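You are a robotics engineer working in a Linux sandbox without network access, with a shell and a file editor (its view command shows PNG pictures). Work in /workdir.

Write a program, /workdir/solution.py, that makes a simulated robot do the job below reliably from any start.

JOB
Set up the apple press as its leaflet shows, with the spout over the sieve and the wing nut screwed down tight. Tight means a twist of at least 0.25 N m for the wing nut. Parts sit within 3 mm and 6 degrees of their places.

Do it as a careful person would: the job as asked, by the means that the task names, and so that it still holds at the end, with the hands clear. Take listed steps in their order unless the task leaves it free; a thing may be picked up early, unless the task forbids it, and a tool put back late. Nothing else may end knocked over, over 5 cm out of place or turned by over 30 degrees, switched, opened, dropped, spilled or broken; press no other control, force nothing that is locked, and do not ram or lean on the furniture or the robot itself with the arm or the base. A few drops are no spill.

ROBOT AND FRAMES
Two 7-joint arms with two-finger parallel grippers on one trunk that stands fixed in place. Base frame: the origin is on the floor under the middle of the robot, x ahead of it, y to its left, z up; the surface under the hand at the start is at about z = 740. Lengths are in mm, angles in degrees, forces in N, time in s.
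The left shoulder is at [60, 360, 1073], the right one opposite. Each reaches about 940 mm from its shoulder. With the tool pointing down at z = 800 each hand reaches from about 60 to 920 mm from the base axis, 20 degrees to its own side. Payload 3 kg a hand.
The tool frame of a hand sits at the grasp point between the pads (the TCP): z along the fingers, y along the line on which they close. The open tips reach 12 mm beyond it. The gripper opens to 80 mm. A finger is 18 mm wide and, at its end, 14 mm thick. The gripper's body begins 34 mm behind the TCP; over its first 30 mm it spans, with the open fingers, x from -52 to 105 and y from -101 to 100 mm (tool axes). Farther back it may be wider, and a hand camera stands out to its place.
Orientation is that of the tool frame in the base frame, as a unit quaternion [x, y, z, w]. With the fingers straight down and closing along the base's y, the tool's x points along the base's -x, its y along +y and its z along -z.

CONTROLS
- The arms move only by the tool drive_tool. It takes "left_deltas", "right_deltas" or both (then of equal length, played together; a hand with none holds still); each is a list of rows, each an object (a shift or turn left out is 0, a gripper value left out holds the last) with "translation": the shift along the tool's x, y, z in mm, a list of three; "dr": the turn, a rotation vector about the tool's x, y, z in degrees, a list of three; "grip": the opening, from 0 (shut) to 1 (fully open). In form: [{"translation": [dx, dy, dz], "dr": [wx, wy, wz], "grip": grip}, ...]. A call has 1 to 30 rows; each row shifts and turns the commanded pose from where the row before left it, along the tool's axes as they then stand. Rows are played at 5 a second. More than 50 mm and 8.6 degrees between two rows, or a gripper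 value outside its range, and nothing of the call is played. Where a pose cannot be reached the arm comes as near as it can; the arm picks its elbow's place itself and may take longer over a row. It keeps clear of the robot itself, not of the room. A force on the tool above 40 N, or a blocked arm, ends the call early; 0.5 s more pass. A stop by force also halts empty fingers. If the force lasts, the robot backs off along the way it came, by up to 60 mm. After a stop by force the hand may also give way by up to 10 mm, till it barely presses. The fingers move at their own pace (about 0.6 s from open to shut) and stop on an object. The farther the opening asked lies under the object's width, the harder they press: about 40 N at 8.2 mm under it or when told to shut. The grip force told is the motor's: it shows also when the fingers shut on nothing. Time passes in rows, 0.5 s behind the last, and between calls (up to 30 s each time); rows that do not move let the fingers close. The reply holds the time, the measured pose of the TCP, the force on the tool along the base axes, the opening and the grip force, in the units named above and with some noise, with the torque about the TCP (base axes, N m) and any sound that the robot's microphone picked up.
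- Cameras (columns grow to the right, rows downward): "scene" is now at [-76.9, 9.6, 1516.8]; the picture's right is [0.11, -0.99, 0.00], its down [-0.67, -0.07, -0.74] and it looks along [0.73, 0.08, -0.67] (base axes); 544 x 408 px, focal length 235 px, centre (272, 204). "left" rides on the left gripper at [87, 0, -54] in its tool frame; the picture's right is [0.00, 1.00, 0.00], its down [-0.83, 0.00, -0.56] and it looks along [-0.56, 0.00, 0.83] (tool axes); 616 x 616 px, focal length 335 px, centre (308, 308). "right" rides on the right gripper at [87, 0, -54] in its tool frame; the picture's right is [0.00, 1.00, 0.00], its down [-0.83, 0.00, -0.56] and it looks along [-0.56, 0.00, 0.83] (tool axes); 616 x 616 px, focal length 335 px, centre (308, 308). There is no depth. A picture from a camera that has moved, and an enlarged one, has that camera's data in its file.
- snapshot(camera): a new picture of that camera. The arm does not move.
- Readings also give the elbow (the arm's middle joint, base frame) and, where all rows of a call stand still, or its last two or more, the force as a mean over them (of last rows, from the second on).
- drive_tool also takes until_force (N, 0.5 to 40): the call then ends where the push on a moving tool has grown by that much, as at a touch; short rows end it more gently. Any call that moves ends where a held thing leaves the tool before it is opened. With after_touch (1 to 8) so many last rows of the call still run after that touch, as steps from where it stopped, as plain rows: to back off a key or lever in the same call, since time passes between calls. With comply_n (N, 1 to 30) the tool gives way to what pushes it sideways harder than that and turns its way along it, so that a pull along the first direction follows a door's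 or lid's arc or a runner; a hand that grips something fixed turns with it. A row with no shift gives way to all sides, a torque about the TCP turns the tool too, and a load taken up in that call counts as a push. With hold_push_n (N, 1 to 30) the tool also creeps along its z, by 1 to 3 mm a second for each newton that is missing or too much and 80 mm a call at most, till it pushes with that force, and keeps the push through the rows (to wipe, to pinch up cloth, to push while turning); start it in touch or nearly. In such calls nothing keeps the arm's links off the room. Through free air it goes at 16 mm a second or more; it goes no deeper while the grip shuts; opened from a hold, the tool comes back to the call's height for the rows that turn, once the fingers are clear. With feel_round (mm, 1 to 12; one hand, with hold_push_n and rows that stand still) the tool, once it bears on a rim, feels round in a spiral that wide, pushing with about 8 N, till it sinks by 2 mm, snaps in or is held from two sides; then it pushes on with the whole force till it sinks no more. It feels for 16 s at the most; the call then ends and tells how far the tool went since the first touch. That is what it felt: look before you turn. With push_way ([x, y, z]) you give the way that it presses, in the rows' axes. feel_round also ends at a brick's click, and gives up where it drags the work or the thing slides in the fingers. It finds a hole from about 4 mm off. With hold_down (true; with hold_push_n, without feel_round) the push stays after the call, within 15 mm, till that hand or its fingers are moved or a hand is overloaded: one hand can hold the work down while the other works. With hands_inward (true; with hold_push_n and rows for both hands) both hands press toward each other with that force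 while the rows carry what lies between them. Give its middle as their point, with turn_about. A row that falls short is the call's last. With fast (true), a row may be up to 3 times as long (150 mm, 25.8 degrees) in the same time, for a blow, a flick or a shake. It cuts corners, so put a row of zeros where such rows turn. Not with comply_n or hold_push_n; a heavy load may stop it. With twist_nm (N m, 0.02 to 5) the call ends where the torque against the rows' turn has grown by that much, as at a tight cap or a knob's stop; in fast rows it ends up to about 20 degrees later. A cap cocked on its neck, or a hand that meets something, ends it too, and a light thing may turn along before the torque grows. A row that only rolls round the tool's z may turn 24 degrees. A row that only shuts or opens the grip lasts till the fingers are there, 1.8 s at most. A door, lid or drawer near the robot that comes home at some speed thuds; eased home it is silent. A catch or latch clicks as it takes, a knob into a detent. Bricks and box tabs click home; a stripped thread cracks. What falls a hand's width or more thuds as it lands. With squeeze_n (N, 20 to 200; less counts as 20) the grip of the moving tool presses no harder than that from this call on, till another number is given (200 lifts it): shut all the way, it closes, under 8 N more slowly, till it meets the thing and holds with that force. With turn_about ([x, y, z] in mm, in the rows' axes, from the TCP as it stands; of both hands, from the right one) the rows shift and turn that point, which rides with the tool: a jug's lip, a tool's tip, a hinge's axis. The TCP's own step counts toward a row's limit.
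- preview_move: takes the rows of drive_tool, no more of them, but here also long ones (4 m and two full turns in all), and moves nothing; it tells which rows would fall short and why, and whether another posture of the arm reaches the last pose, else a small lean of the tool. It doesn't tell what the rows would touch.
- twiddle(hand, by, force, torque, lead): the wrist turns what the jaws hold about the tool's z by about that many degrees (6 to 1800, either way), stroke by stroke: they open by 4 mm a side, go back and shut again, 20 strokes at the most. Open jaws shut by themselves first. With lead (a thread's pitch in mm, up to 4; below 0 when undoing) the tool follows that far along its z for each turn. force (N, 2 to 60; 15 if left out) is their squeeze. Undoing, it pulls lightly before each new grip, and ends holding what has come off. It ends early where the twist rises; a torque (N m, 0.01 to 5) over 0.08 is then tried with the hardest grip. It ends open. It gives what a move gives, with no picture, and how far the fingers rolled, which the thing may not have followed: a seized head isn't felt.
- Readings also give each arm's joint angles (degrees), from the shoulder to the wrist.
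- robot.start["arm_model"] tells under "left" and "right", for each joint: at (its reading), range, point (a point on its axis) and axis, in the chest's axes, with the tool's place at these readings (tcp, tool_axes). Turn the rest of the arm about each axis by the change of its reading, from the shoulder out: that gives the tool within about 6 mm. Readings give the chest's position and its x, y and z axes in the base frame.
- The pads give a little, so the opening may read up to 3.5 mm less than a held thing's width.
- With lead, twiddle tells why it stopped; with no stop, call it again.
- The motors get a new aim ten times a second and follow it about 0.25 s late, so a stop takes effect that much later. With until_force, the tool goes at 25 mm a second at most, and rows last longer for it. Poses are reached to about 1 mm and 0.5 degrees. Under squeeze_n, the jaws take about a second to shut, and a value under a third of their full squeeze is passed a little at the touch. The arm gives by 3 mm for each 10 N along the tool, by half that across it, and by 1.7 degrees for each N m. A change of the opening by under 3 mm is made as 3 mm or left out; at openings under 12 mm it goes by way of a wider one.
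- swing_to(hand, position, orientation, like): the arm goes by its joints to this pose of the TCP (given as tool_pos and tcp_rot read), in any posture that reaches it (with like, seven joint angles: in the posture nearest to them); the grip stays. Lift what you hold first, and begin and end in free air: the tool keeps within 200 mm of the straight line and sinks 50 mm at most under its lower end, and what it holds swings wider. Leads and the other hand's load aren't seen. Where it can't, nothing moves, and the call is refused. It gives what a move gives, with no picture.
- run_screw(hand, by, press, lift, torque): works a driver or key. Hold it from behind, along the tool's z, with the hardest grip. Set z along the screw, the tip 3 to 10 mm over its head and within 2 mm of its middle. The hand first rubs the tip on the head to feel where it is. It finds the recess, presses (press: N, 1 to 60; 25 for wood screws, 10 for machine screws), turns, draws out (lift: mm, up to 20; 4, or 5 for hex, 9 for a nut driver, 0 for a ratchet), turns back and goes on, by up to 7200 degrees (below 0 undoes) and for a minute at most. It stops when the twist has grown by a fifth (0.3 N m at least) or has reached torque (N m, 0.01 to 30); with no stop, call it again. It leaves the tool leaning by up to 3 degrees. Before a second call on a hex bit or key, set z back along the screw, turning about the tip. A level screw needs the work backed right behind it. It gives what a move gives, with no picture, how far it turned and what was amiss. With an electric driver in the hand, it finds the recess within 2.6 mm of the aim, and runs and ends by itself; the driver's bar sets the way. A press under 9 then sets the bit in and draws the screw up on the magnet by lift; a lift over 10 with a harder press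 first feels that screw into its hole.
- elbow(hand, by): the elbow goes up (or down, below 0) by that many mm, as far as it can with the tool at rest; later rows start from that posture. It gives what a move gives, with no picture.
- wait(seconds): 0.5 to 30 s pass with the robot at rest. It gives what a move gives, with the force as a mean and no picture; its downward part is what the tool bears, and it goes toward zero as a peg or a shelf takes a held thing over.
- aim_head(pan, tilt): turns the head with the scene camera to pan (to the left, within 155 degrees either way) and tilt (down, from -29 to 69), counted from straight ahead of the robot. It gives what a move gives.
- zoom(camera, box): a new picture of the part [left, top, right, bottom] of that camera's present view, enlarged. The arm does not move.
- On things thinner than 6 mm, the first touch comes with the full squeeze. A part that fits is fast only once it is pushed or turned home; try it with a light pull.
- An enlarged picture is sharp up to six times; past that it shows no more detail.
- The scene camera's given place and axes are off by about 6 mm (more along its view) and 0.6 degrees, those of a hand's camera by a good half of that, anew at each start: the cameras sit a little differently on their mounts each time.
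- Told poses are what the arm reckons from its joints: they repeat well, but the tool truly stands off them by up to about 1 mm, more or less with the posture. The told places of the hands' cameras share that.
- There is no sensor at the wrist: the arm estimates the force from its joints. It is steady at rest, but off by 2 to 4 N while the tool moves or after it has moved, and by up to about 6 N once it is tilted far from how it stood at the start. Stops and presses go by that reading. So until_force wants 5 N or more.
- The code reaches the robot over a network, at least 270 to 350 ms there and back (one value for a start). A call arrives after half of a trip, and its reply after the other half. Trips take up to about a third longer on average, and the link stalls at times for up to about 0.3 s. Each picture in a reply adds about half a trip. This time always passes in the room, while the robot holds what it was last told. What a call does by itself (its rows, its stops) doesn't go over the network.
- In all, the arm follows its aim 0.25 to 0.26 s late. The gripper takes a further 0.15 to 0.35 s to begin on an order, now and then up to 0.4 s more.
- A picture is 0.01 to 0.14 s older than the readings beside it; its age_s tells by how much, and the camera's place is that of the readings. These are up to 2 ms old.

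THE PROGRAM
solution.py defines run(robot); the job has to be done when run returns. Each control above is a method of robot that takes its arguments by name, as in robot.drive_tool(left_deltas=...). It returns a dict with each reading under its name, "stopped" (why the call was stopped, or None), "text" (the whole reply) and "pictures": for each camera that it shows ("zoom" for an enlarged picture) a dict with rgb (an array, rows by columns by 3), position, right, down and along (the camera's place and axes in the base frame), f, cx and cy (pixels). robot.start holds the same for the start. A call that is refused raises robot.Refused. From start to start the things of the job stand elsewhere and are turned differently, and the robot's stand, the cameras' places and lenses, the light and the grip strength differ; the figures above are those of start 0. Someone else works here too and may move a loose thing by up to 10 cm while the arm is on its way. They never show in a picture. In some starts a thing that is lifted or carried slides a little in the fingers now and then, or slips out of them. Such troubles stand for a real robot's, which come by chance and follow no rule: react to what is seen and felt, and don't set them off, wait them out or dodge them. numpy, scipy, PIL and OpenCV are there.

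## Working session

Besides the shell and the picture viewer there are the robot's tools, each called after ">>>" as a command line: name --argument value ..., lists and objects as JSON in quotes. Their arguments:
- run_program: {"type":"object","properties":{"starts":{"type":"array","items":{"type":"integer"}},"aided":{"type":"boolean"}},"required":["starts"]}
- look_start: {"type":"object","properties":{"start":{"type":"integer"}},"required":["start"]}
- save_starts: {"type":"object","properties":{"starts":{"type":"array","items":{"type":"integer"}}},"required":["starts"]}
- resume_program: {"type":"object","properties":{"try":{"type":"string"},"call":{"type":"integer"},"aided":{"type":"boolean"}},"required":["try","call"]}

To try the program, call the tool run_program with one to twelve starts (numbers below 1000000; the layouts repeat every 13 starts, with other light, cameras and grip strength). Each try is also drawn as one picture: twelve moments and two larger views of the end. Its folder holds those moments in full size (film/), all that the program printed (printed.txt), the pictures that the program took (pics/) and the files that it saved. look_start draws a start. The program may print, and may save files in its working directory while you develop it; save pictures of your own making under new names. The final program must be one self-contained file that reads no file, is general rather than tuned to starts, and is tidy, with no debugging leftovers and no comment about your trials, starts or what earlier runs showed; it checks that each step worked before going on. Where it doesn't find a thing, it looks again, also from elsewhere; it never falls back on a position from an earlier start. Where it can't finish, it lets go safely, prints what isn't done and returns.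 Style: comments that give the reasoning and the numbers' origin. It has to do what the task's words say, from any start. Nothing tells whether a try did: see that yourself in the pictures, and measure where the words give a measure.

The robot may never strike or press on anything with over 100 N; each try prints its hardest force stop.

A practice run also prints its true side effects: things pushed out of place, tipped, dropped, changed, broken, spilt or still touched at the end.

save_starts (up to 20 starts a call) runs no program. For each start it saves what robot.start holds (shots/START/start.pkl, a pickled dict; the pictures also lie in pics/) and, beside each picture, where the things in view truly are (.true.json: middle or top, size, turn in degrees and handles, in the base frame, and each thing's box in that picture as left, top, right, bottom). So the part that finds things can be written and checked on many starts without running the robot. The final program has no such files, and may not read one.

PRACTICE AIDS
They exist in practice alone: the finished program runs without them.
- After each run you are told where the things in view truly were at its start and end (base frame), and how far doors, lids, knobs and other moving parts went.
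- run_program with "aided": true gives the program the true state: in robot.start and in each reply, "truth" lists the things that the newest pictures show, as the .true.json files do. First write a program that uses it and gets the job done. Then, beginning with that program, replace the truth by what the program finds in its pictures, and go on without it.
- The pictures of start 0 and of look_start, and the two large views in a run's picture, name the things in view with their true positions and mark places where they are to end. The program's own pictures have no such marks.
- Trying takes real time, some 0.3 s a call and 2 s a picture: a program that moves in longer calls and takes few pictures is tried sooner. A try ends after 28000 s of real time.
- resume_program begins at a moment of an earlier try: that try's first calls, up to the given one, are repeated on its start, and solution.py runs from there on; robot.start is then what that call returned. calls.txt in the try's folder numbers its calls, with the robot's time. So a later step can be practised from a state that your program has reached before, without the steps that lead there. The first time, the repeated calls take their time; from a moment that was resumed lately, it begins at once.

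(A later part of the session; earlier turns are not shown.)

View /tmp/v.png

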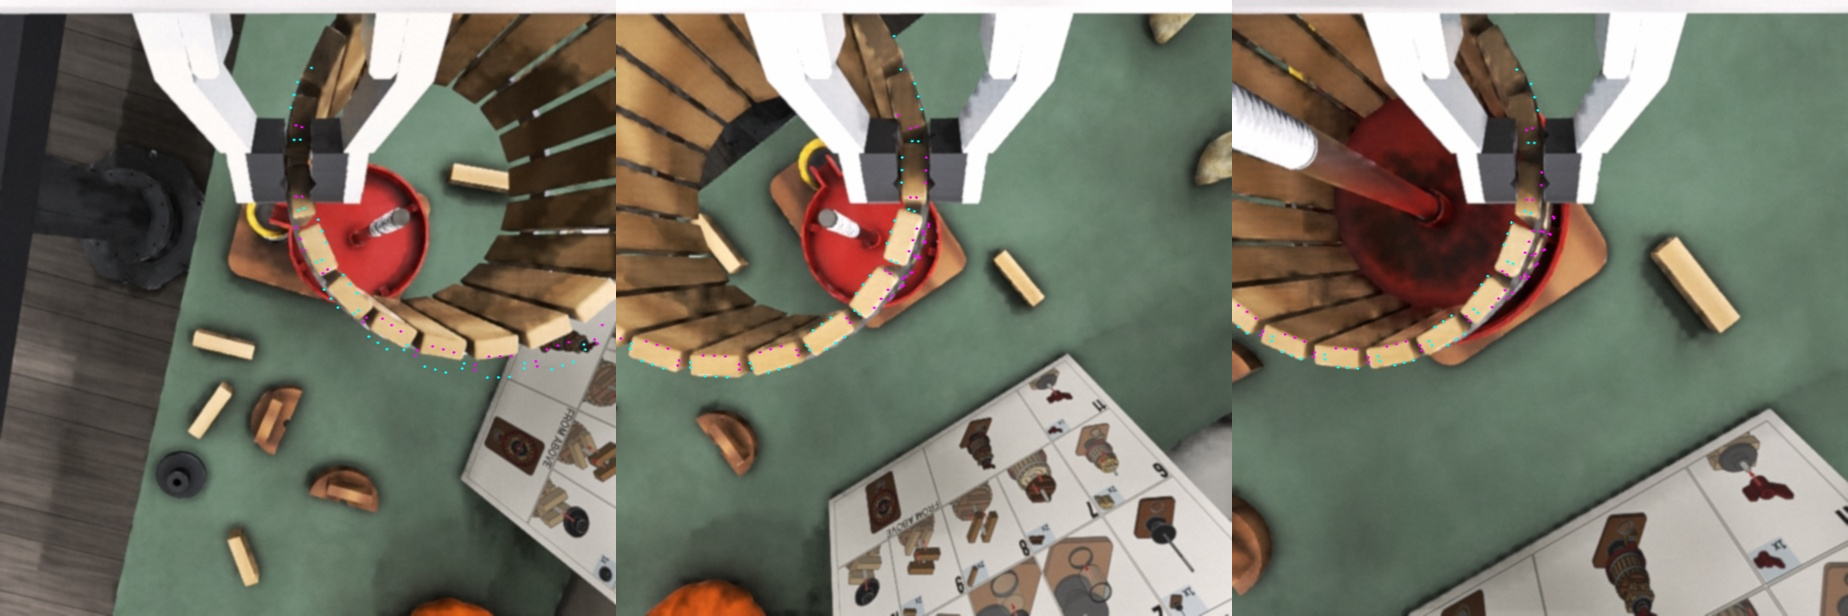

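```bash
cd /workdir; cat dev/t_sag.py; echo ------; cat dev/t_twist.py; echo -----; sed -n 95,215p src/d_vision.py
```

```text
# in-hand measurements against the truth
__name__='x'; exec(open('/workdir/dev/edges.py').read())
class A:
    holding=True; offset=np.zeros(3)
class J(Job):
    def __init__(s): pass
    def shoot(s,arm): return Shot(None,s.tool,0)
    def view_of(s,arm,shot): return s.view
    def near(s,*a): return s.others
for name in sys.argv[1:]:
  kind=KINDS[name]; R=[]
  for run in sorted(glob.glob('/workdir/runs/034*'))+sorted(glob.glob('/workdir/runs/024*')):
    ref=None
    for f in sorted(glob.glob(run+f'/fits/*_{name}.pkl')):
        d=pickle.load(open(f,'rb'))
        if d['frame'] is None: ref=None; continue
        d,v,o=load_fit(f); tool=d['frame']; j=J(); j.tool,j.view,j.others=tool,v,o
        a=A(); a.held=Thing(kind); a.grasp=Grasp(None,5 if name in('pan','cage') else 30,0,0); a.grip=inv(tool)@d['T'] if ref is None else ref
        ok=j.measure_grip(a,ref is None); ref=a.grip; X=tool@ref; m=apply(X,kind.shape.middle)
        tr=[t for t in pickle.load(open(f.rsplit('_',1)[0]+'_truth.pkl','rb')) if NAMES.get(t['name'])==name]
        if not tr: continue
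        tr=min(tr,key=lambda t:norm(m-t['centre'])); e=m-tr['centre']; yaw=wrap(yaw_of(X)-tr['yaw']+(90 if name=='pan' else 0),kind.period) if name in('pan','bag','board','block') else 0
        R.append(np.r_[e,yaw])
        if norm(e)>2 or abs(yaw)>2.5 or not ok: print(f"{run[18:]}:{f.split('/')[-1][:4]} tilt {tr['tilt']} {tilt_of(X):.1f} {ok} {e.round(1)} yaw {yaw:.1f}")
  r=np.array(R); print(name,len(r),'median',np.median(np.abs(r),0),'p90',np.percentile(np.abs(r),90,0))
------
import sys; sys.argv=sys.argv[:1]; __name__='x'
exec(open('/workdir/dev/edges.py').read())
import re
def tr(f,X):
    T=[t for t in pickle.load(open(f.rsplit('_',1)[0]+'_truth.pkl','rb')) if 'bag' in t['name']]; m=apply(X,(0,27,36))
    t=min(T,key=lambda t:norm(np.array(t['centre'])-m)); return f"{(m-t['centre']).round(1)} y{wrap(yaw_of(X)-t['yaw']):.1f} t{tilt_of(X):.1f}/{t['tilt']}"
def new(shape,tool,grip,view,others):
    T=tool@grip
    for cell,turned,twisted,slide in STAGES:
        angles=grid(span(twisted,2*cell),span(turned,2*cell),span(twisted,2*cell)); slides=grid(span(slide,1.5*cell),span(3*cell/2,1.5*cell),span(slide,1.5*cell))
        poses=[tool@turn(a)@inv(tool)@T for a in angles]
        T=scan(shape,poses,slides@tool[:3,:3].T,[view],cell,others,0.002*norm(angles)[:,None]+0.004*norm(slides))
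    return fit(shape,T,[view],SP,others,tool)
SP=(1,.7,1,1,2,1)
for f in sorted(glob.glob('/workdir/runs/0[345]*/fits/*_bag.pkl')):
    d=pickle.load(open(f,'rb'))
    if d['frame'] is None or f[14:17]<'037' or tilt_of(d['T'])>12 or d['share']>0.87: continue
    d,v,o=load_fit(f); tool=d['frame']; out=[]
    t=time.process_time()
    for STAGES in ([(2,20,8,12),(1,4,4,3)],[(2,20,8,12),(1,4,4,4.5),(.6,2.4,2.4,2.7)]):
        X,s=new(BAG.shape,tool,inv(tool)@d['T'],v,o); out.append(f"| {s:.2f} {tr(f,X)}")
    X,s=settle(BAG,d['T'],[v],[]); out.append(f"| {s:.2f} {tr(f,X)}")
    print(f[14:25],f[-12:-8],f"{d['share']:.2f}",*out,f'{(time.process_time()-t)/2:.1f}s',flush=True)
-----
    a, b, c = (strength[np.arange(len(best)), best + k] for k in range(3))
    return offsets[best] + 0.25 * (a - c) / np.minimum(a - 2 * b + c, -1e-6), b * (merit.max(1) > 0)


def adjust(scene, spread, windows):
    """Robust least squares on edges.  scene(x) lists (shape, pose, view, camera pose, things in the way); x starts
    at 0 and is expected within spread; windows are the shrinking distances (mm) within which edges are looked for.
    Returns x and the share of the edges in view that were found where the fit has them."""
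    spread = np.array(spread, float)
    x, share = np.zeros(len(spread)), 0.0
    for window in windows:
        found, expected = {}, 0.0
        for k, (shape, T, view, camera, others) in enumerate(scene(x)):
            view.pose = camera
            points, normals, weights, drawn = outline(shape, T, view, others)
            if len(points) < 8:
                continue
            size, pixels = view.pixel_size(points.mean(0)), view.project(points)
            # Where a thing has drawn lines, its other edges are lumpy cloth: four times less exact.
            loose = np.where(drawn | ~shape.edges[:, 13].any(), 1.0, 4.0)
            reach = np.maximum(2, np.maximum(window, 0.6 * loose) / size)
            offsets, strength = nearest_edges(view, pixels, normals, drawn, reach)
            real = strength > 0.03  # the grain stays under this
            found[k] = [v[real] for v in (apply(inv(T), points), pixels + normals * offsets[:, None],
                                          normals * (size / loose[:, None]), weights,
                                          np.full(len(points), max(0.5, 0.6 * size)))]
            expected += weights[real | (view.sample(view.rgb, pixels).min(1) < 265)].sum()  # glare swallows edges
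        if not found:
            return x, 0.0

        def misfit(x):
            return np.concatenate([((view.project(apply(T, found[k][0]), camera) - found[k][1]) * found[k][2]).sum(1)
                                   for k, (_, T, view, camera, _) in enumerate(scene(x)) if k in found])

        weights, allowed = (np.concatenate([entry[k] for entry in found.values()]) for k in (3, 4))
        errors = misfit(x)
        J = np.stack([(misfit(x + step) - errors) / 0.01 for step in 0.01 * np.eye(len(x))], 1)
        for _ in range(3):
            w = weights / 0.3 ** 2 / (1 + (errors / (0.25 * window)) ** 2)  # an edge is good to 0.3 mm
            step = np.linalg.solve(J.T @ (J * w[:, None]) + np.diag(spread ** -2), J.T @ (errors * w) + x / spread ** 2)
            x, errors = x - step, errors - J @ step
        share = weights[np.abs(errors) < allowed].sum() / (expected + 4)  # a few edges prove little
    return x, share


def fit(shape, T, views, spread, others=(), frame=None, windows=(2.5, 1.5, 1.0, 0.7)):
    """Refines a pose.  spread: how far it may be off, along and about the axes of `frame` (level, if left out)."""
    frame = shift(*T[:3, 3]) if frame is None else frame
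    local = inv(frame) @ T

    def scene(x):
        return [(shape, frame @ nudged(SAME, x) @ local, view, view.pose, others) for view in views]

    x, share = adjust(scene, spread, windows)
    return scene(x)[0][1], share


def contrast_met(shape, poses, shifts, view, cell, others=(), most=200):
    """For each of the poses and each of its shifts: how much contrast up to `most` of the shape's edge points meet,
    in the picture scaled to cell mm a pixel."""
    shifts = np.broadcast_to(shifts, (len(poses), *shifts.shape[-2:]))
    middles = view.project(apply(poses[0], shape.middle) + shifts[0])
    size = view.pixel_size(apply(poses[0], shape.middle) + shifts[0].mean(0))
    margin = (1.3 * shape.radius + 25) / size
    low, high = (np.clip(v, 0, view.tone.shape[1::-1]).astype(int) for v in (middles.min(0) - margin, middles.max(0) + margin))
    scores = np.zeros(shifts.shape[:2])
    if (high - low).min() < 24:
        return scores
    scale = min(1.0, size / cell)
    small = cv2.resize(view.tone[low[1]:high[1], low[0]:high[0]], None, fx=scale, fy=scale, interpolation=cv2.INTER_AREA)
    small = cv2.GaussianBlur(small, (0, 0), 0.6)
    down, right = np.gradient(small + (small - small.mean(2, keepdims=True)), axis=(0, 1))
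    # Eight maps of the contrast across each direction, less that along it, and a ninth of red lines.
    maps = [norm(right * c + down * s) for c, s in arc(1.0, count=16)[:8].astype(np.float32)]
    maps = [np.maximum(maps[k] - maps[k - 4], 0) for k in range(8)]
    red = small[..., 0] - small[..., 1]
    maps.append(3 * np.maximum(red - cv2.GaussianBlur(red, (0, 0), 3), 0))
    maps = np.stack([cv2.GaussianBlur(m / (m + 0.08), (0, 0), 0.8) for m in maps])
    maps[:, [0, -1]] = maps[:, :, [0, -1]] = 0
    for k, T in enumerate(poses):
        points, normals, weights, drawn = (v[::1 + len(v) // most] for v in outline(shape, T, view, others))
        layer = np.where(drawn, 8, np.rint(np.arctan2(normals[:, 1], normals[:, 0]) * 8 / np.pi).astype(int) % 8)
        pixels = (view.project(points + shifts[k][:, None]) - low + 0.5) * scale
        u, v = np.moveaxis(np.clip(pixels, 0, np.array(maps.shape[:0:-1]) - 1).astype(int), -1, 0)
        scores[k] = maps[layer, v, u] @ np.sqrt(weights) / (np.sqrt(weights).sum() + most / 20)
    return scores


def scan(shape, poses, shifts, views, cell, others=(), handicap=0.0):
    """Tries each of the poses with each of the shifts, and returns the one whose edges meet the most contrast."""
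    scores = sum(contrast_met(shape, poses, shifts, view, cell, others) for view in views) - handicap
    i, j = np.unravel_index(scores.argmax(), scores.shape)
    return shift(*shifts[j]) @ poses[i]


def spun(kind, T, rotvecs):
    """The pose turned about the thing's middle by each of the rotation vectors.
    The pan turns about its hub: its rim then scores the same at every angle, and the spout decides."""
    about = shift(*apply(T, kind.shape.middle * (0, 0, 1) if kind is PAN else kind.shape.middle))
    return [about @ turn(rotvec) @ inv(about) @ T for rotvec in rotvecs]


def locate(kind, T, views, within, turned, others=(), rise=0.05):
    """The pose of a thing that rests within so many mm and degrees of T, and the share of its edges found."""
    stages = [(max(1.0, within / 10), within, turned)]
    if stages[0][0] > 1.0 or kind is BAG:
        stages.append((0.5, 3.0, 7.0) if kind is BAG else (1.0, 4.0, 9.0))  # the seam's zigzag is fine
    for cell, within, turned in stages:
        poses = spun(kind, T, np.outer(span(min(turned, kind.period / 2), 3.0 * cell), EZ))
        steps = span(within, 1.5 * cell)
        T = scan(kind.shape, poses, grid(steps, steps, [0]), views[:1], cell, others)
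    return fit(kind.shape, T, views, (3, 3, rise, 0.01, 0.01, 5 if kind.period else 0.01), others)


CELL = 4.0  # mm, of the maps of the table
AREA = np.arange(360, 1120, CELL), np.arange(-800, 800, CELL)  # what the two hands can reach of it, and a margin


def colour_map(colour, height, views):
    """For each cell of the level cut at this height: the share of the views in which it has that colour."""
    cells = grid(*AREA, [TABLE_Z + height])
```

```bash
cd /workdir; ls; wc -l src/*.py; ls runs | tail -15; cat dev/build.py
```

```text
dev
pics
runs
shots
solution.py
src
start0
   234 src/a_geom.py
   112 src/b_shapes.py
    54 src/c_kinds.py
   430 src/d_vision.py
   210 src/e_arm.py
   298 src/f_plan.py
   971 src/g_job.py
  2309 total
058_start92
058_start93
059_start89
060_start100
060_start101
060_start102
060_start103
060_start104
060_start105
060_start94
060_start95
060_start96
060_start97
060_start98
060_start99
import sys,glob
def source(names=None):
    fs=sorted(glob.glob('/workdir/src/*.py'))
    if names: fs=[f for f in fs if f.split('/')[-1][0] in names]
    return ''.join(open(f).read() for f in fs)
if __name__=='__main__':
    s=source()
    for t in sys.argv[1:]: s+='\n'+open(t).read()
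    open('/workdir/solution.py','w').write(s.rstrip()+'\n')
```

```bash
cd /workdir; cat src/a_geom.py src/b_shapes.py src/c_kinds.py
```

```text
"""Sets up the apple press as its leaflet shows, and screws its wing nut down tight.

The leaflet's order is: beaker, sieve, drip pan with its spout over the sieve, cage, two pulp bags, two half-moon
boards, two layers of two blocks, pressure plate, wing nut.

The hand cameras do the finding.  Each part has a model of its edges, which is fitted to the pictures: on the table,
again in the fingers, and once more in its place.  A planner chooses the hand, the grasp and the route, and shifts a
part first where no grasp serves for both ends.  Whatever is not as planned raises Trouble, upon which the hands are
emptied, everything is looked at again, and the job goes on from what is seen.
"""
import itertools
from collections import Counter, namedtuple
from contextlib import contextmanager
from functools import cached_property

import cv2
import numpy as np
from scipy import ndimage
from scipy.spatial import cKDTree
from scipy.spatial.transform import Rotation

# ======================================================================================
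# Geometry.  Lengths in mm, angles in degrees, poses as 4 x 4 matrices.
# ======================================================================================
EX, EY, EZ = np.eye(3)
SAME = np.eye(4)


def norm(v):
    return np.linalg.norm(v, axis=-1)


def unit(v):
    return v / np.maximum(norm(v), 1e-9)[..., None]


def wrap(angle, period=360.0):
    return (angle + period / 2) % period - period / 2


def pose_of(axes, position=(0.0, 0.0, 0.0)):
    """The pose with these x, y and z axes, which need not be quite square."""
    T = np.eye(4)
    T[:3, :3] = Rotation.from_matrix(np.array(axes, float).T).as_matrix()
    T[:3, 3] = position
    return T


def shift(x=0.0, y=0.0, z=0.0):
    T = np.eye(4)
    T[:3, 3] = x, y, z
    return T


def turn(rotvec):
    T = np.eye(4)
    T[:3, :3] = cv2.Rodrigues(np.radians(rotvec).astype(float))[0]
    return T


def inv(T):
    return np.linalg.inv(T)


def apply(T, points):
    return np.asarray(points, float) @ T[:3, :3].T + T[:3, 3]


def rotvec_of(T):
    return Rotation.from_matrix(T[..., :3, :3]).as_rotvec(degrees=True)


def heading(v):
    return np.degrees(np.arctan2(v[..., 1], v[..., 0]))


def yaw_of(T):
    return heading(T[:3, 0])


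def tilt_of(T):
    return float(np.degrees(np.arccos(np.clip(T[2, 2], -1, 1))))


def flat_pose(x, y, z, yaw):
    return shift(x, y, z) @ turn(yaw * EZ)


def raised(T, by):
    return shift(z=by) @ T


def nudged(T, step):
    """T shifted by step[:3] and turned by step[3:] about its own origin, along the outer axes."""
    out = turn(step[3:]) @ T
    out[:3, 3] = T[:3, 3] + step[:3]
    return out


def difference(A, B):
    """The step that nudges B onto A."""
    return np.r_[A[:3, 3] - B[:3, 3], rotvec_of(A @ inv(B))]


def arc(radius, start=0.0, end=360.0, count=24):
    a = np.radians(np.linspace(start, end, count, endpoint=end - start < 360))
    return np.c_[np.cos(a), np.sin(a)] * radius


def rectangle(x0, x1, y0, y1):
    return np.array([[x0, y0], [x1, y0], [x1, y1], [x0, y1]], float)


def span(half, step):
    """Values from -half to half, with 0 among them."""
    return np.arange(-(half // step), half // step + 1) * step


def grid(*axes):
    return np.stack(np.meshgrid(*axes, indexing="ij"), -1).reshape(-1, len(axes)).astype(float)


class Shape:
    """A rigid thing: convex solids (what hides), points on them (what is in the way), edges (what is seen).

    An edge sample is a point, the edge's direction, the normals of the two faces that meet there, the
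    radius by which the edge is rounded, and a flag for a drawn line.  The point is on the rounding's axis.
    """

    def __init__(self):
        self.solids = []
        self.skin = np.zeros((0, 3))
        self.edges = np.zeros((0, 14))

    @cached_property
    def middle(self):
        return (self.skin.min(0) + self.skin.max(0)) / 2

    @cached_property
    def radius(self):
        return norm(self.skin - self.middle).max()

    def solid(self, outline, z0, z1, T=SAME):
        """A prism over a convex, anticlockwise outline."""
        side = np.roll(outline, -1, 0) - outline
        normals = np.vstack([unit(np.c_[side[:, 1], -side[:, 0], np.zeros(len(side))]), -EZ, EZ])
        offsets = np.r_[(normals[:-2, :2] * outline).sum(1), -z0, z1]
        rim = np.vstack([np.linspace(p, p + s, int(norm(s) / 5) + 1, endpoint=False) for p, s in zip(outline, side)])
        inner = grid(*[np.arange(low + 4, high - 2, 8) for low, high in zip(outline.min(0), outline.max(0))])
        inner = inner[(inner @ normals[:-2, :2].T < offsets[:-2]).all(1)]
        layers = [(rim, z) for z in np.linspace(z0, z1, int((z1 - z0) / 12) + 2)] + [(inner, z0), (inner, z1)]
        self.skin = np.vstack([self.skin] + [apply(T, np.c_[flat, np.full(len(flat), z)]) for flat, z in layers])
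        normals = normals @ T[:3, :3].T
        self.solids.append((normals, offsets + normals @ T[:3, 3]))
        return self

    def tube(self, inner, outer, z0, z1, start=0.0, end=360.0, count=16, T=SAME):
        """A round wall as a ring of convex pieces."""
        angles = np.linspace(start, end, count + 1)
        for a, b in zip(angles, angles[1:]):
            self.solid(np.vstack([arc(outer, a, b, 3), arc(inner, a, b, 2)[::-1]]), z0, z1, T)
        return self

    def edge(self, points, along, face_a, face_b, rounding=0.0, T=SAME, drawn=False):
        vectors = [np.broadcast_to(v, points.shape) @ T[:3, :3].T for v in (along, face_a, face_b)]
        rows = np.hstack([apply(T, points), *vectors, np.tile([rounding, drawn], (len(points), 1))])
        self.edges = np.vstack([self.edges, rows])
        return self

    def line(self, p, q, face_a, face_b, rounding=0.0, T=SAME, step=3.0, drawn=False):
        p, q = np.array(p, float), np.array(q, float)
        count = max(2, int(norm(q - p) / step))
        points = p + np.outer((np.arange(count) + 1) / (count + 1), q - p)
        return self.edge(points, unit(q - p), face_a, face_b, rounding, T, drawn)

    def circle(self, radius, z, up=1, out=1, rounding=0.0, start=0.0, end=360.0, T=SAME, step=3.0):
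        """The rim between a level face (facing up or down) and a round wall (facing out or in).
        The crease at a wall's foot shows as a lower rim would."""
        count = max(8, int(np.radians(end - start) * radius / step))
        radial = np.c_[arc(1.0, start, end, count), np.zeros(count)]
        points = radial * (radius - out * rounding) + (z - up * rounding) * EZ
        return self.edge(points, np.cross(EZ, radial), up * EZ, out * radial, rounding, T)

    def rod(self, radius, z0, z1, step=3.0, start=0.0, end=359.9):
        """The outline of a round wall: three edges that are all rounding."""
        normals = np.c_[arc(1.0, start, end, 4), np.zeros(4)]
        for face_a, face_b in zip(normals, normals[1:]):
            self.line(z0 * EZ, z1 * EZ, face_a, face_b, radius, step=step)
        return self

    def slab(self, outline, z0, z1, rounding=0.0, T=SAME, bottom=True, step=3.0):
        """A convex prism with all its edges."""
        self.solid(outline, z0, z1, T)
        side = np.roll(outline, -1, 0) - outline
        normals = unit(np.c_[side[:, 1], -side[:, 0], np.zeros(len(side))])
        before = np.roll(normals, 1, 0)
        inward = (normals + before) / (1 + (normals * before).sum(1, keepdims=True))
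        core = np.c_[outline, np.zeros(len(outline))] - rounding * inward
        low, high = (z0 + rounding) * EZ, (z1 - rounding) * EZ
        for p, q, normal, last in zip(core, np.roll(core, -1, 0), normals, before):
            self.line(p + high, q + high, EZ, normal, rounding, T, step)
            self.line(p + low, p + high, last, normal, rounding, T, step)
            if bottom:
                self.line(p + low, q + low, -EZ, normal, rounding, T, step)
        return self

    @cached_property
    def planes(self):
        """The normals and offsets of all faces, and where each solid's faces begin."""
        normals, offsets = zip(*self.solids)
        return np.vstack(normals).T, np.concatenate(offsets), np.cumsum([0] + [len(o) for o in offsets[:-1]])

    def hides(self, T, points, eye, slack=0.4):
        """Which of the points are hidden from the eye by this shape, standing at T and shrunk by slack."""
        back = inv(T)
        local, eye = apply(back, points), apply(back, eye)
        sight = unit(eye - local)
        hidden = norm(np.cross(self.middle - eye, sight)) < self.radius if self.solids else np.zeros(len(points), bool)
        if hidden.any():
            normals, offsets, first = self.planes
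            start = (local + 2.0 * sight)[hidden]  # 2 mm off the point, so that an edge is not hidden by its own faces
            rate = (eye - start) @ normals
            at = (offsets - slack - start @ normals) / np.where(np.abs(rate) < 1e-9, 1e-9, rate)
            enter = np.maximum.reduceat(np.where(rate < 0, at, 0.0), first, 1)
            leave = np.minimum.reduceat(np.where(rate >= 0, at, 1.0), first, 1)
            hidden[hidden] = (np.maximum(enter, 0.0) < np.minimum(leave, 1.0)).any(1)
        return hidden

    def distance(self, T, points):
        """A lower bound of each point's distance from this shape standing at T; below 0 inside it."""
        normals, offsets, first = self.planes
        return np.maximum.reduceat(apply(inv(T), points) @ normals - offsets, first, 1).min(1)


# ======================================================================================
# The things.  All sizes were measured in enlarged pictures of the hand cameras.
# Each part's origin is on its bottom, on the line where the spindle will be.
# ======================================================================================
TABLE_Z = 740.0
TIP_Z = 266.0  # the spindle's tip above the table
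STITCH = 135 / 11.5  # degrees from one zigzag of a bag's seam to the next
RING_X = -102.8  # the beaker's ring; the stand's x axis runs from it to the spindle


def stand_shape():
    s = Shape().solid(rectangle(-150, 90, -85, 85), 0, 18).solid(arc(45), 18, 73).solid(arc(57.75), 73.2, 80)
    s.solid(arc(6, count=8), 80, TIP_Z).rod(6, 100, 190, step=5)
    for p, q, normal in (((-134, -83), (74, -83), -EY), ((-134, 83), (74, 83), EY),
                         ((-148, -69), (-148, 69), -EX), ((88, -69), (88, 69), EX)):
        s.line((*p, 16), (*q, 16), EZ, normal, 2, step=6).line((*p, 5.6), (*q, 5.6), -EZ, normal, 2, step=9)
    s.circle(57.75, 80, step=4).circle(57.75, 73.2, up=-1, step=6)
    ring = dict(T=shift(RING_X), step=5)
    s.circle(28.75, 23.2, out=-1, **ring).circle(32, 23.2, **ring)
    return s.circle(32, 18, up=-1, **ring).circle(28.75, 18, up=-1, out=-1, **ring)


def beaker_shape():
    s = Shape().tube(25.7, 28, 0, 50).solid(arc(26), 0, 3.5).circle(28, 50).circle(25.7, 50, out=-1).circle(28, 3.5, step=5)
    s.rod(28, 4, 46, step=8)
    s.solids = []  # glass hides nothing
    return s


def sieve_shape():
    s = Shape().tube(21, 29, 17.5, 27).solid(arc(23.5), 0, 17.5).rod(23.5, 2, 12)
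    return s.circle(29, 25.8).circle(29, 17.5, up=-1).circle(21, 24.7, out=-1).circle(23.5, 0, up=-1, step=5)


def pan_shape():
    """The spout points along x."""
    s = Shape().tube(73.5, 76.7, 0, 20.8, 9, 351, 20).solid(arc(75), 0, 3.2).solid(arc(9, count=12), 0, 22.4)
    wall = dict(start=12, end=348, step=5)
    s.circle(76.9, 20.5, rounding=1.5, **wall).circle(73.4, 20.8, out=-1, **wall)
    s.circle(76.6, 0, up=-1, rounding=1.2, **wall).circle(73.4, 3.1, up=-1, out=-1, **wall)
    s.circle(9.2, 22.5, rounding=1.2).circle(6.2, 22.4, out=-1, step=2).circle(9.2, 3.1, up=-1, step=2).rod(9.2, 5, 21, step=4)
    s.solid(rectangle(74, 98.5, -12, 12), 0, 3.2).line((98, -12, 0.3), (98, 12, 0.3), -EZ, EX, step=1.5)
    for sign in (1, -1):
        s.solid(rectangle(74, 98.5, sign * 10.5 - 1.5, sign * 10.5 + 1.5), 0, 21)
        for y, outward in ((sign * 12, sign * EY), (sign * 9, -sign * EY)):
            s.line((77, y, 21), (98.5, y, 21), EZ, outward, step=2).line((98.5, y, 3), (98.5, y, 21), EX, outward, step=2)
        s.line((77, sign * 12, 0.6), (98.5, sign * 12, 0.6), -EZ, sign * EY)
    lug = np.array([(64.3, 3), (73.5, 3), (73.5, 13), (67.3, 13), (64.3, 6.5)])
    for angle in (45, 135, 225, 315):  # the lugs that centre the cage
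        s.slab(lug, -4, 4, 0, turn(angle * EZ) @ turn(90 * EX), step=2)
    return s


def cage_shape():
    s = Shape()
    for angle in range(0, 360, 18):
        s.slab(rectangle(55, 62, -7.7, 7.7), 0, 80, 1.0, turn(angle * EZ), bottom=False, step=4)
    # The slats' upright edges lie too close together to tell apart; their tops and the hoops remain.
    s.edges = s.edges[np.abs(s.edges[:, 5]) < 0.5]
    for z in (8.5, 19, 60.5, 72):
        radial = np.c_[arc(1.0, count=50), np.zeros(50)]
        s.edge(63.4 * radial + z * EZ, np.cross(EZ, radial), radial, radial)
    return s


def bag_shape():
    """Half a round, bulging along y.  The cloth has lumps of a millimetre, so the exact place comes from
    the red zigzag seam on top."""
    s = Shape().tube(13, 52.5, 0, 72, 2, 178, 8).rod(52.3, 5, 67, 4, 9, 171)
    s.solids = Shape().tube(15, 49.5, 3, 69, 6, 174, 6).solids
    for z, up in ((72, 1), (0, -1)):
        s.circle(52.2, z, up, 1, 5, 12, 168, step=4).circle(12, z, up, -1, 5, 50, 130, step=2)
        for sign in (1, -1):
            s.line((sign * 17, 7, z - 5 * up), (sign * 46, 7, z - 5 * up), up * EZ, -EY, 5, step=4)
    for sign in (1, -1):
        s.line((sign * 46.7, 6.7, 5), (sign * 46.7, 6.7, 67), sign * EX, -EY, 5, step=4)
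    seam = np.c_[arc(1.0, 22.5, 157.5, 24) * np.tile([[34], [30]], (12, 1)), np.full(24, 72)]
    for p, q in zip(seam, seam[1:]):
        s.line(p, q, EZ, EZ, step=1.5, drawn=True)
    return s


def board_shape():
    """Half a round, bulging along y, with a batten on top."""
    s = Shape().tube(7.5, 53.8, 0, 14, 1, 179, 8).slab(rectangle(-34, 34, 21.2, 37.3), 10, 32, 1.8, bottom=False)
    s.circle(53.8, 13.7, start=5, end=175).circle(53.8, 0, up=-1, start=5, end=175, step=5)
    s.circle(7.1, 13.7, out=-1, start=20, end=160, step=2)
    for sign in (1, -1):
        s.line((sign * 9, 0.9, 13.7), (sign * 53, 0.9, 13.7), EZ, -EY).line((sign * 9, 1.2, 0), (sign * 53, 1.2, 0), -EZ, -EY)
    return s


def block_shape():
    return Shape().slab(rectangle(-42, 42, -10, 10), 0, 20, 1.35, step=2.5)


def plate_shape():
    s = Shape().solid(arc(38), 0, 5).solid(arc(15, count=16), 0, 18.5).solid(arc(13.5, count=16), 0, 20)
    s.circle(38, 5).circle(36, 7, step=6).circle(38, 0, up=-1).circle(15.8, 18.9, step=2)
    return s.circle(6.6, 20, out=-1, step=1.5)


def nut_shape():
    """The wings spread along x."""
    s = Shape().solid(arc(15, count=16), 0, 30).circle(14.7, 0, up=-1, step=2).circle(13.8, 29.8, step=2).rod(15, 0, 7)
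    wing = np.array([(14, 6.9), (40, 16), (40, 40), (26.2, 40), (14, 29.1)])
    for angle in (0, 180):
        s.slab(wing, -3.6, 3.6, 1.0, turn(angle * EZ) @ turn(90 * EX), step=2.5)
    s.edges = s.edges[(norm(s.edges[:, :2]) > 16.5) | (s.edges[:, 12] != 1.0)]  # the wings' roots are in the hub
    return s


# A kind of thing.  `rest` is its pose when it lies on the table, `period` the turn after which it looks the
# same (0: round).  `colour` bounds its redness, blueness and lightness (logarithms, against the table's green);
# that colour is looked for in the level cut at the height `cut`.
Kind = namedtuple("Kind", "name count shape rest period colour cut")
BROWN = ((0.33, -0.32, -0.7), (0.62, 0.0, 0.6))
RED = ((0.58, -0.02, -0.8), (1.5, 0.3, 0.6))
STAND = Kind("stand", 1, stand_shape(), SAME, 360, BROWN, 15)
PAN = Kind("drip pan", 1, pan_shape(), SAME, 360, RED, 12)
CAGE = Kind("cage", 1, cage_shape(), SAME, 18, ((0.17, -0.35, -0.8), (0.46, 0.0, 0.8)), 45)
BAG = Kind("pulp bag", 2, bag_shape(), SAME, 360, ((0.09, -0.18, 0.1), (0.29, 0.2, 1.2)), 45)
BOARD = Kind("half-moon board", 2, board_shape(), SAME, 360, BROWN, 10)
BLOCK = Kind("block", 4, block_shape(), SAME, 180, ((0.17, -0.3, -0.1), (0.39, 0.04, 0.9)), 12)
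PLATE = Kind("pressure plate", 1, plate_shape(), SAME, 0, ((0.08, 0.1, -1.2), (0.22, 0.27, -0.05)), 5)
NUT = Kind("wing nut", 1, nut_shape(), shift(z=15) @ turn(-90 * EX) @ shift(z=-20), 360, RED, 15)
SIEVE = Kind("sieve", 1, sieve_shape(), SAME, 0, ((0.08, -1.2, -0.3), (0.4, -0.2, 0.9)), 23)
BEAKER = Kind("beaker", 1, beaker_shape(), SAME, 0, ((-0.06, 0.035, 0.08), (0.14, 0.2, 0.8)), 4)
# Large things come first, so that a piece of one isn't taken for a small thing of the same colour.
PARTS = (PAN, CAGE, BAG, BOARD, BLOCK, PLATE, NUT, SIEVE, BEAKER)
TABLE_COLOUR = ((-0.08, -0.05, -0.9), (0.085, 0.075, 0.4))
LEAFLET_COLOUR = ((0.06, -0.05, -0.1), (0.26, 0.2, 1.3))
LEAFLET_SHAPE = Shape().solid(np.array([(-96.5, 0), (96.5, 0), (0, 265)]), -210, 210, turn(90 * EX))  # a tent of card


def lean_of(kind, T):
    """By how much a thing is tilted from the way it rests on the table."""
    return tilt_of(T @ inv(kind.rest))


def righted(kind, T):
    """Of the poses in which a thing looks as at T, the one that is tilted least."""
    flips = {BLOCK.name: [angle * EX for angle in (90, 180, 270)], CAGE.name: [180 * EX], NUT.name: [180 * EZ]}
    about = shift(*kind.shape.middle)
    alike = [T] + [T @ about @ turn(flip) @ inv(about) for flip in flips.get(kind.name, ())]
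    return min(alike, key=lambda pose: lean_of(kind, pose))


def slant(kind, T):
    """How far a thing is from resting as it should."""
    return lean_of(kind, righted(kind, T))


FALLEN = 25.0  # a thing that slants by more has fallen over; the nut rocks by 16 between its wings
TIPS = np.array([SAME] + [turn((x, y, 0)) for x, y in arc(3.0, count=72)])


def toppled(kind, T):
    """The attitude that a thing tips into from T: it goes the way that lowers its centre most."""
    points = kind.shape.skin - kind.shape.skin.mean(0)
    for _ in range(40):
        tries = TIPS @ T
        T = tries[(points @ tries[:, 2, :3].T).min(0).argmax()]
    return T
```

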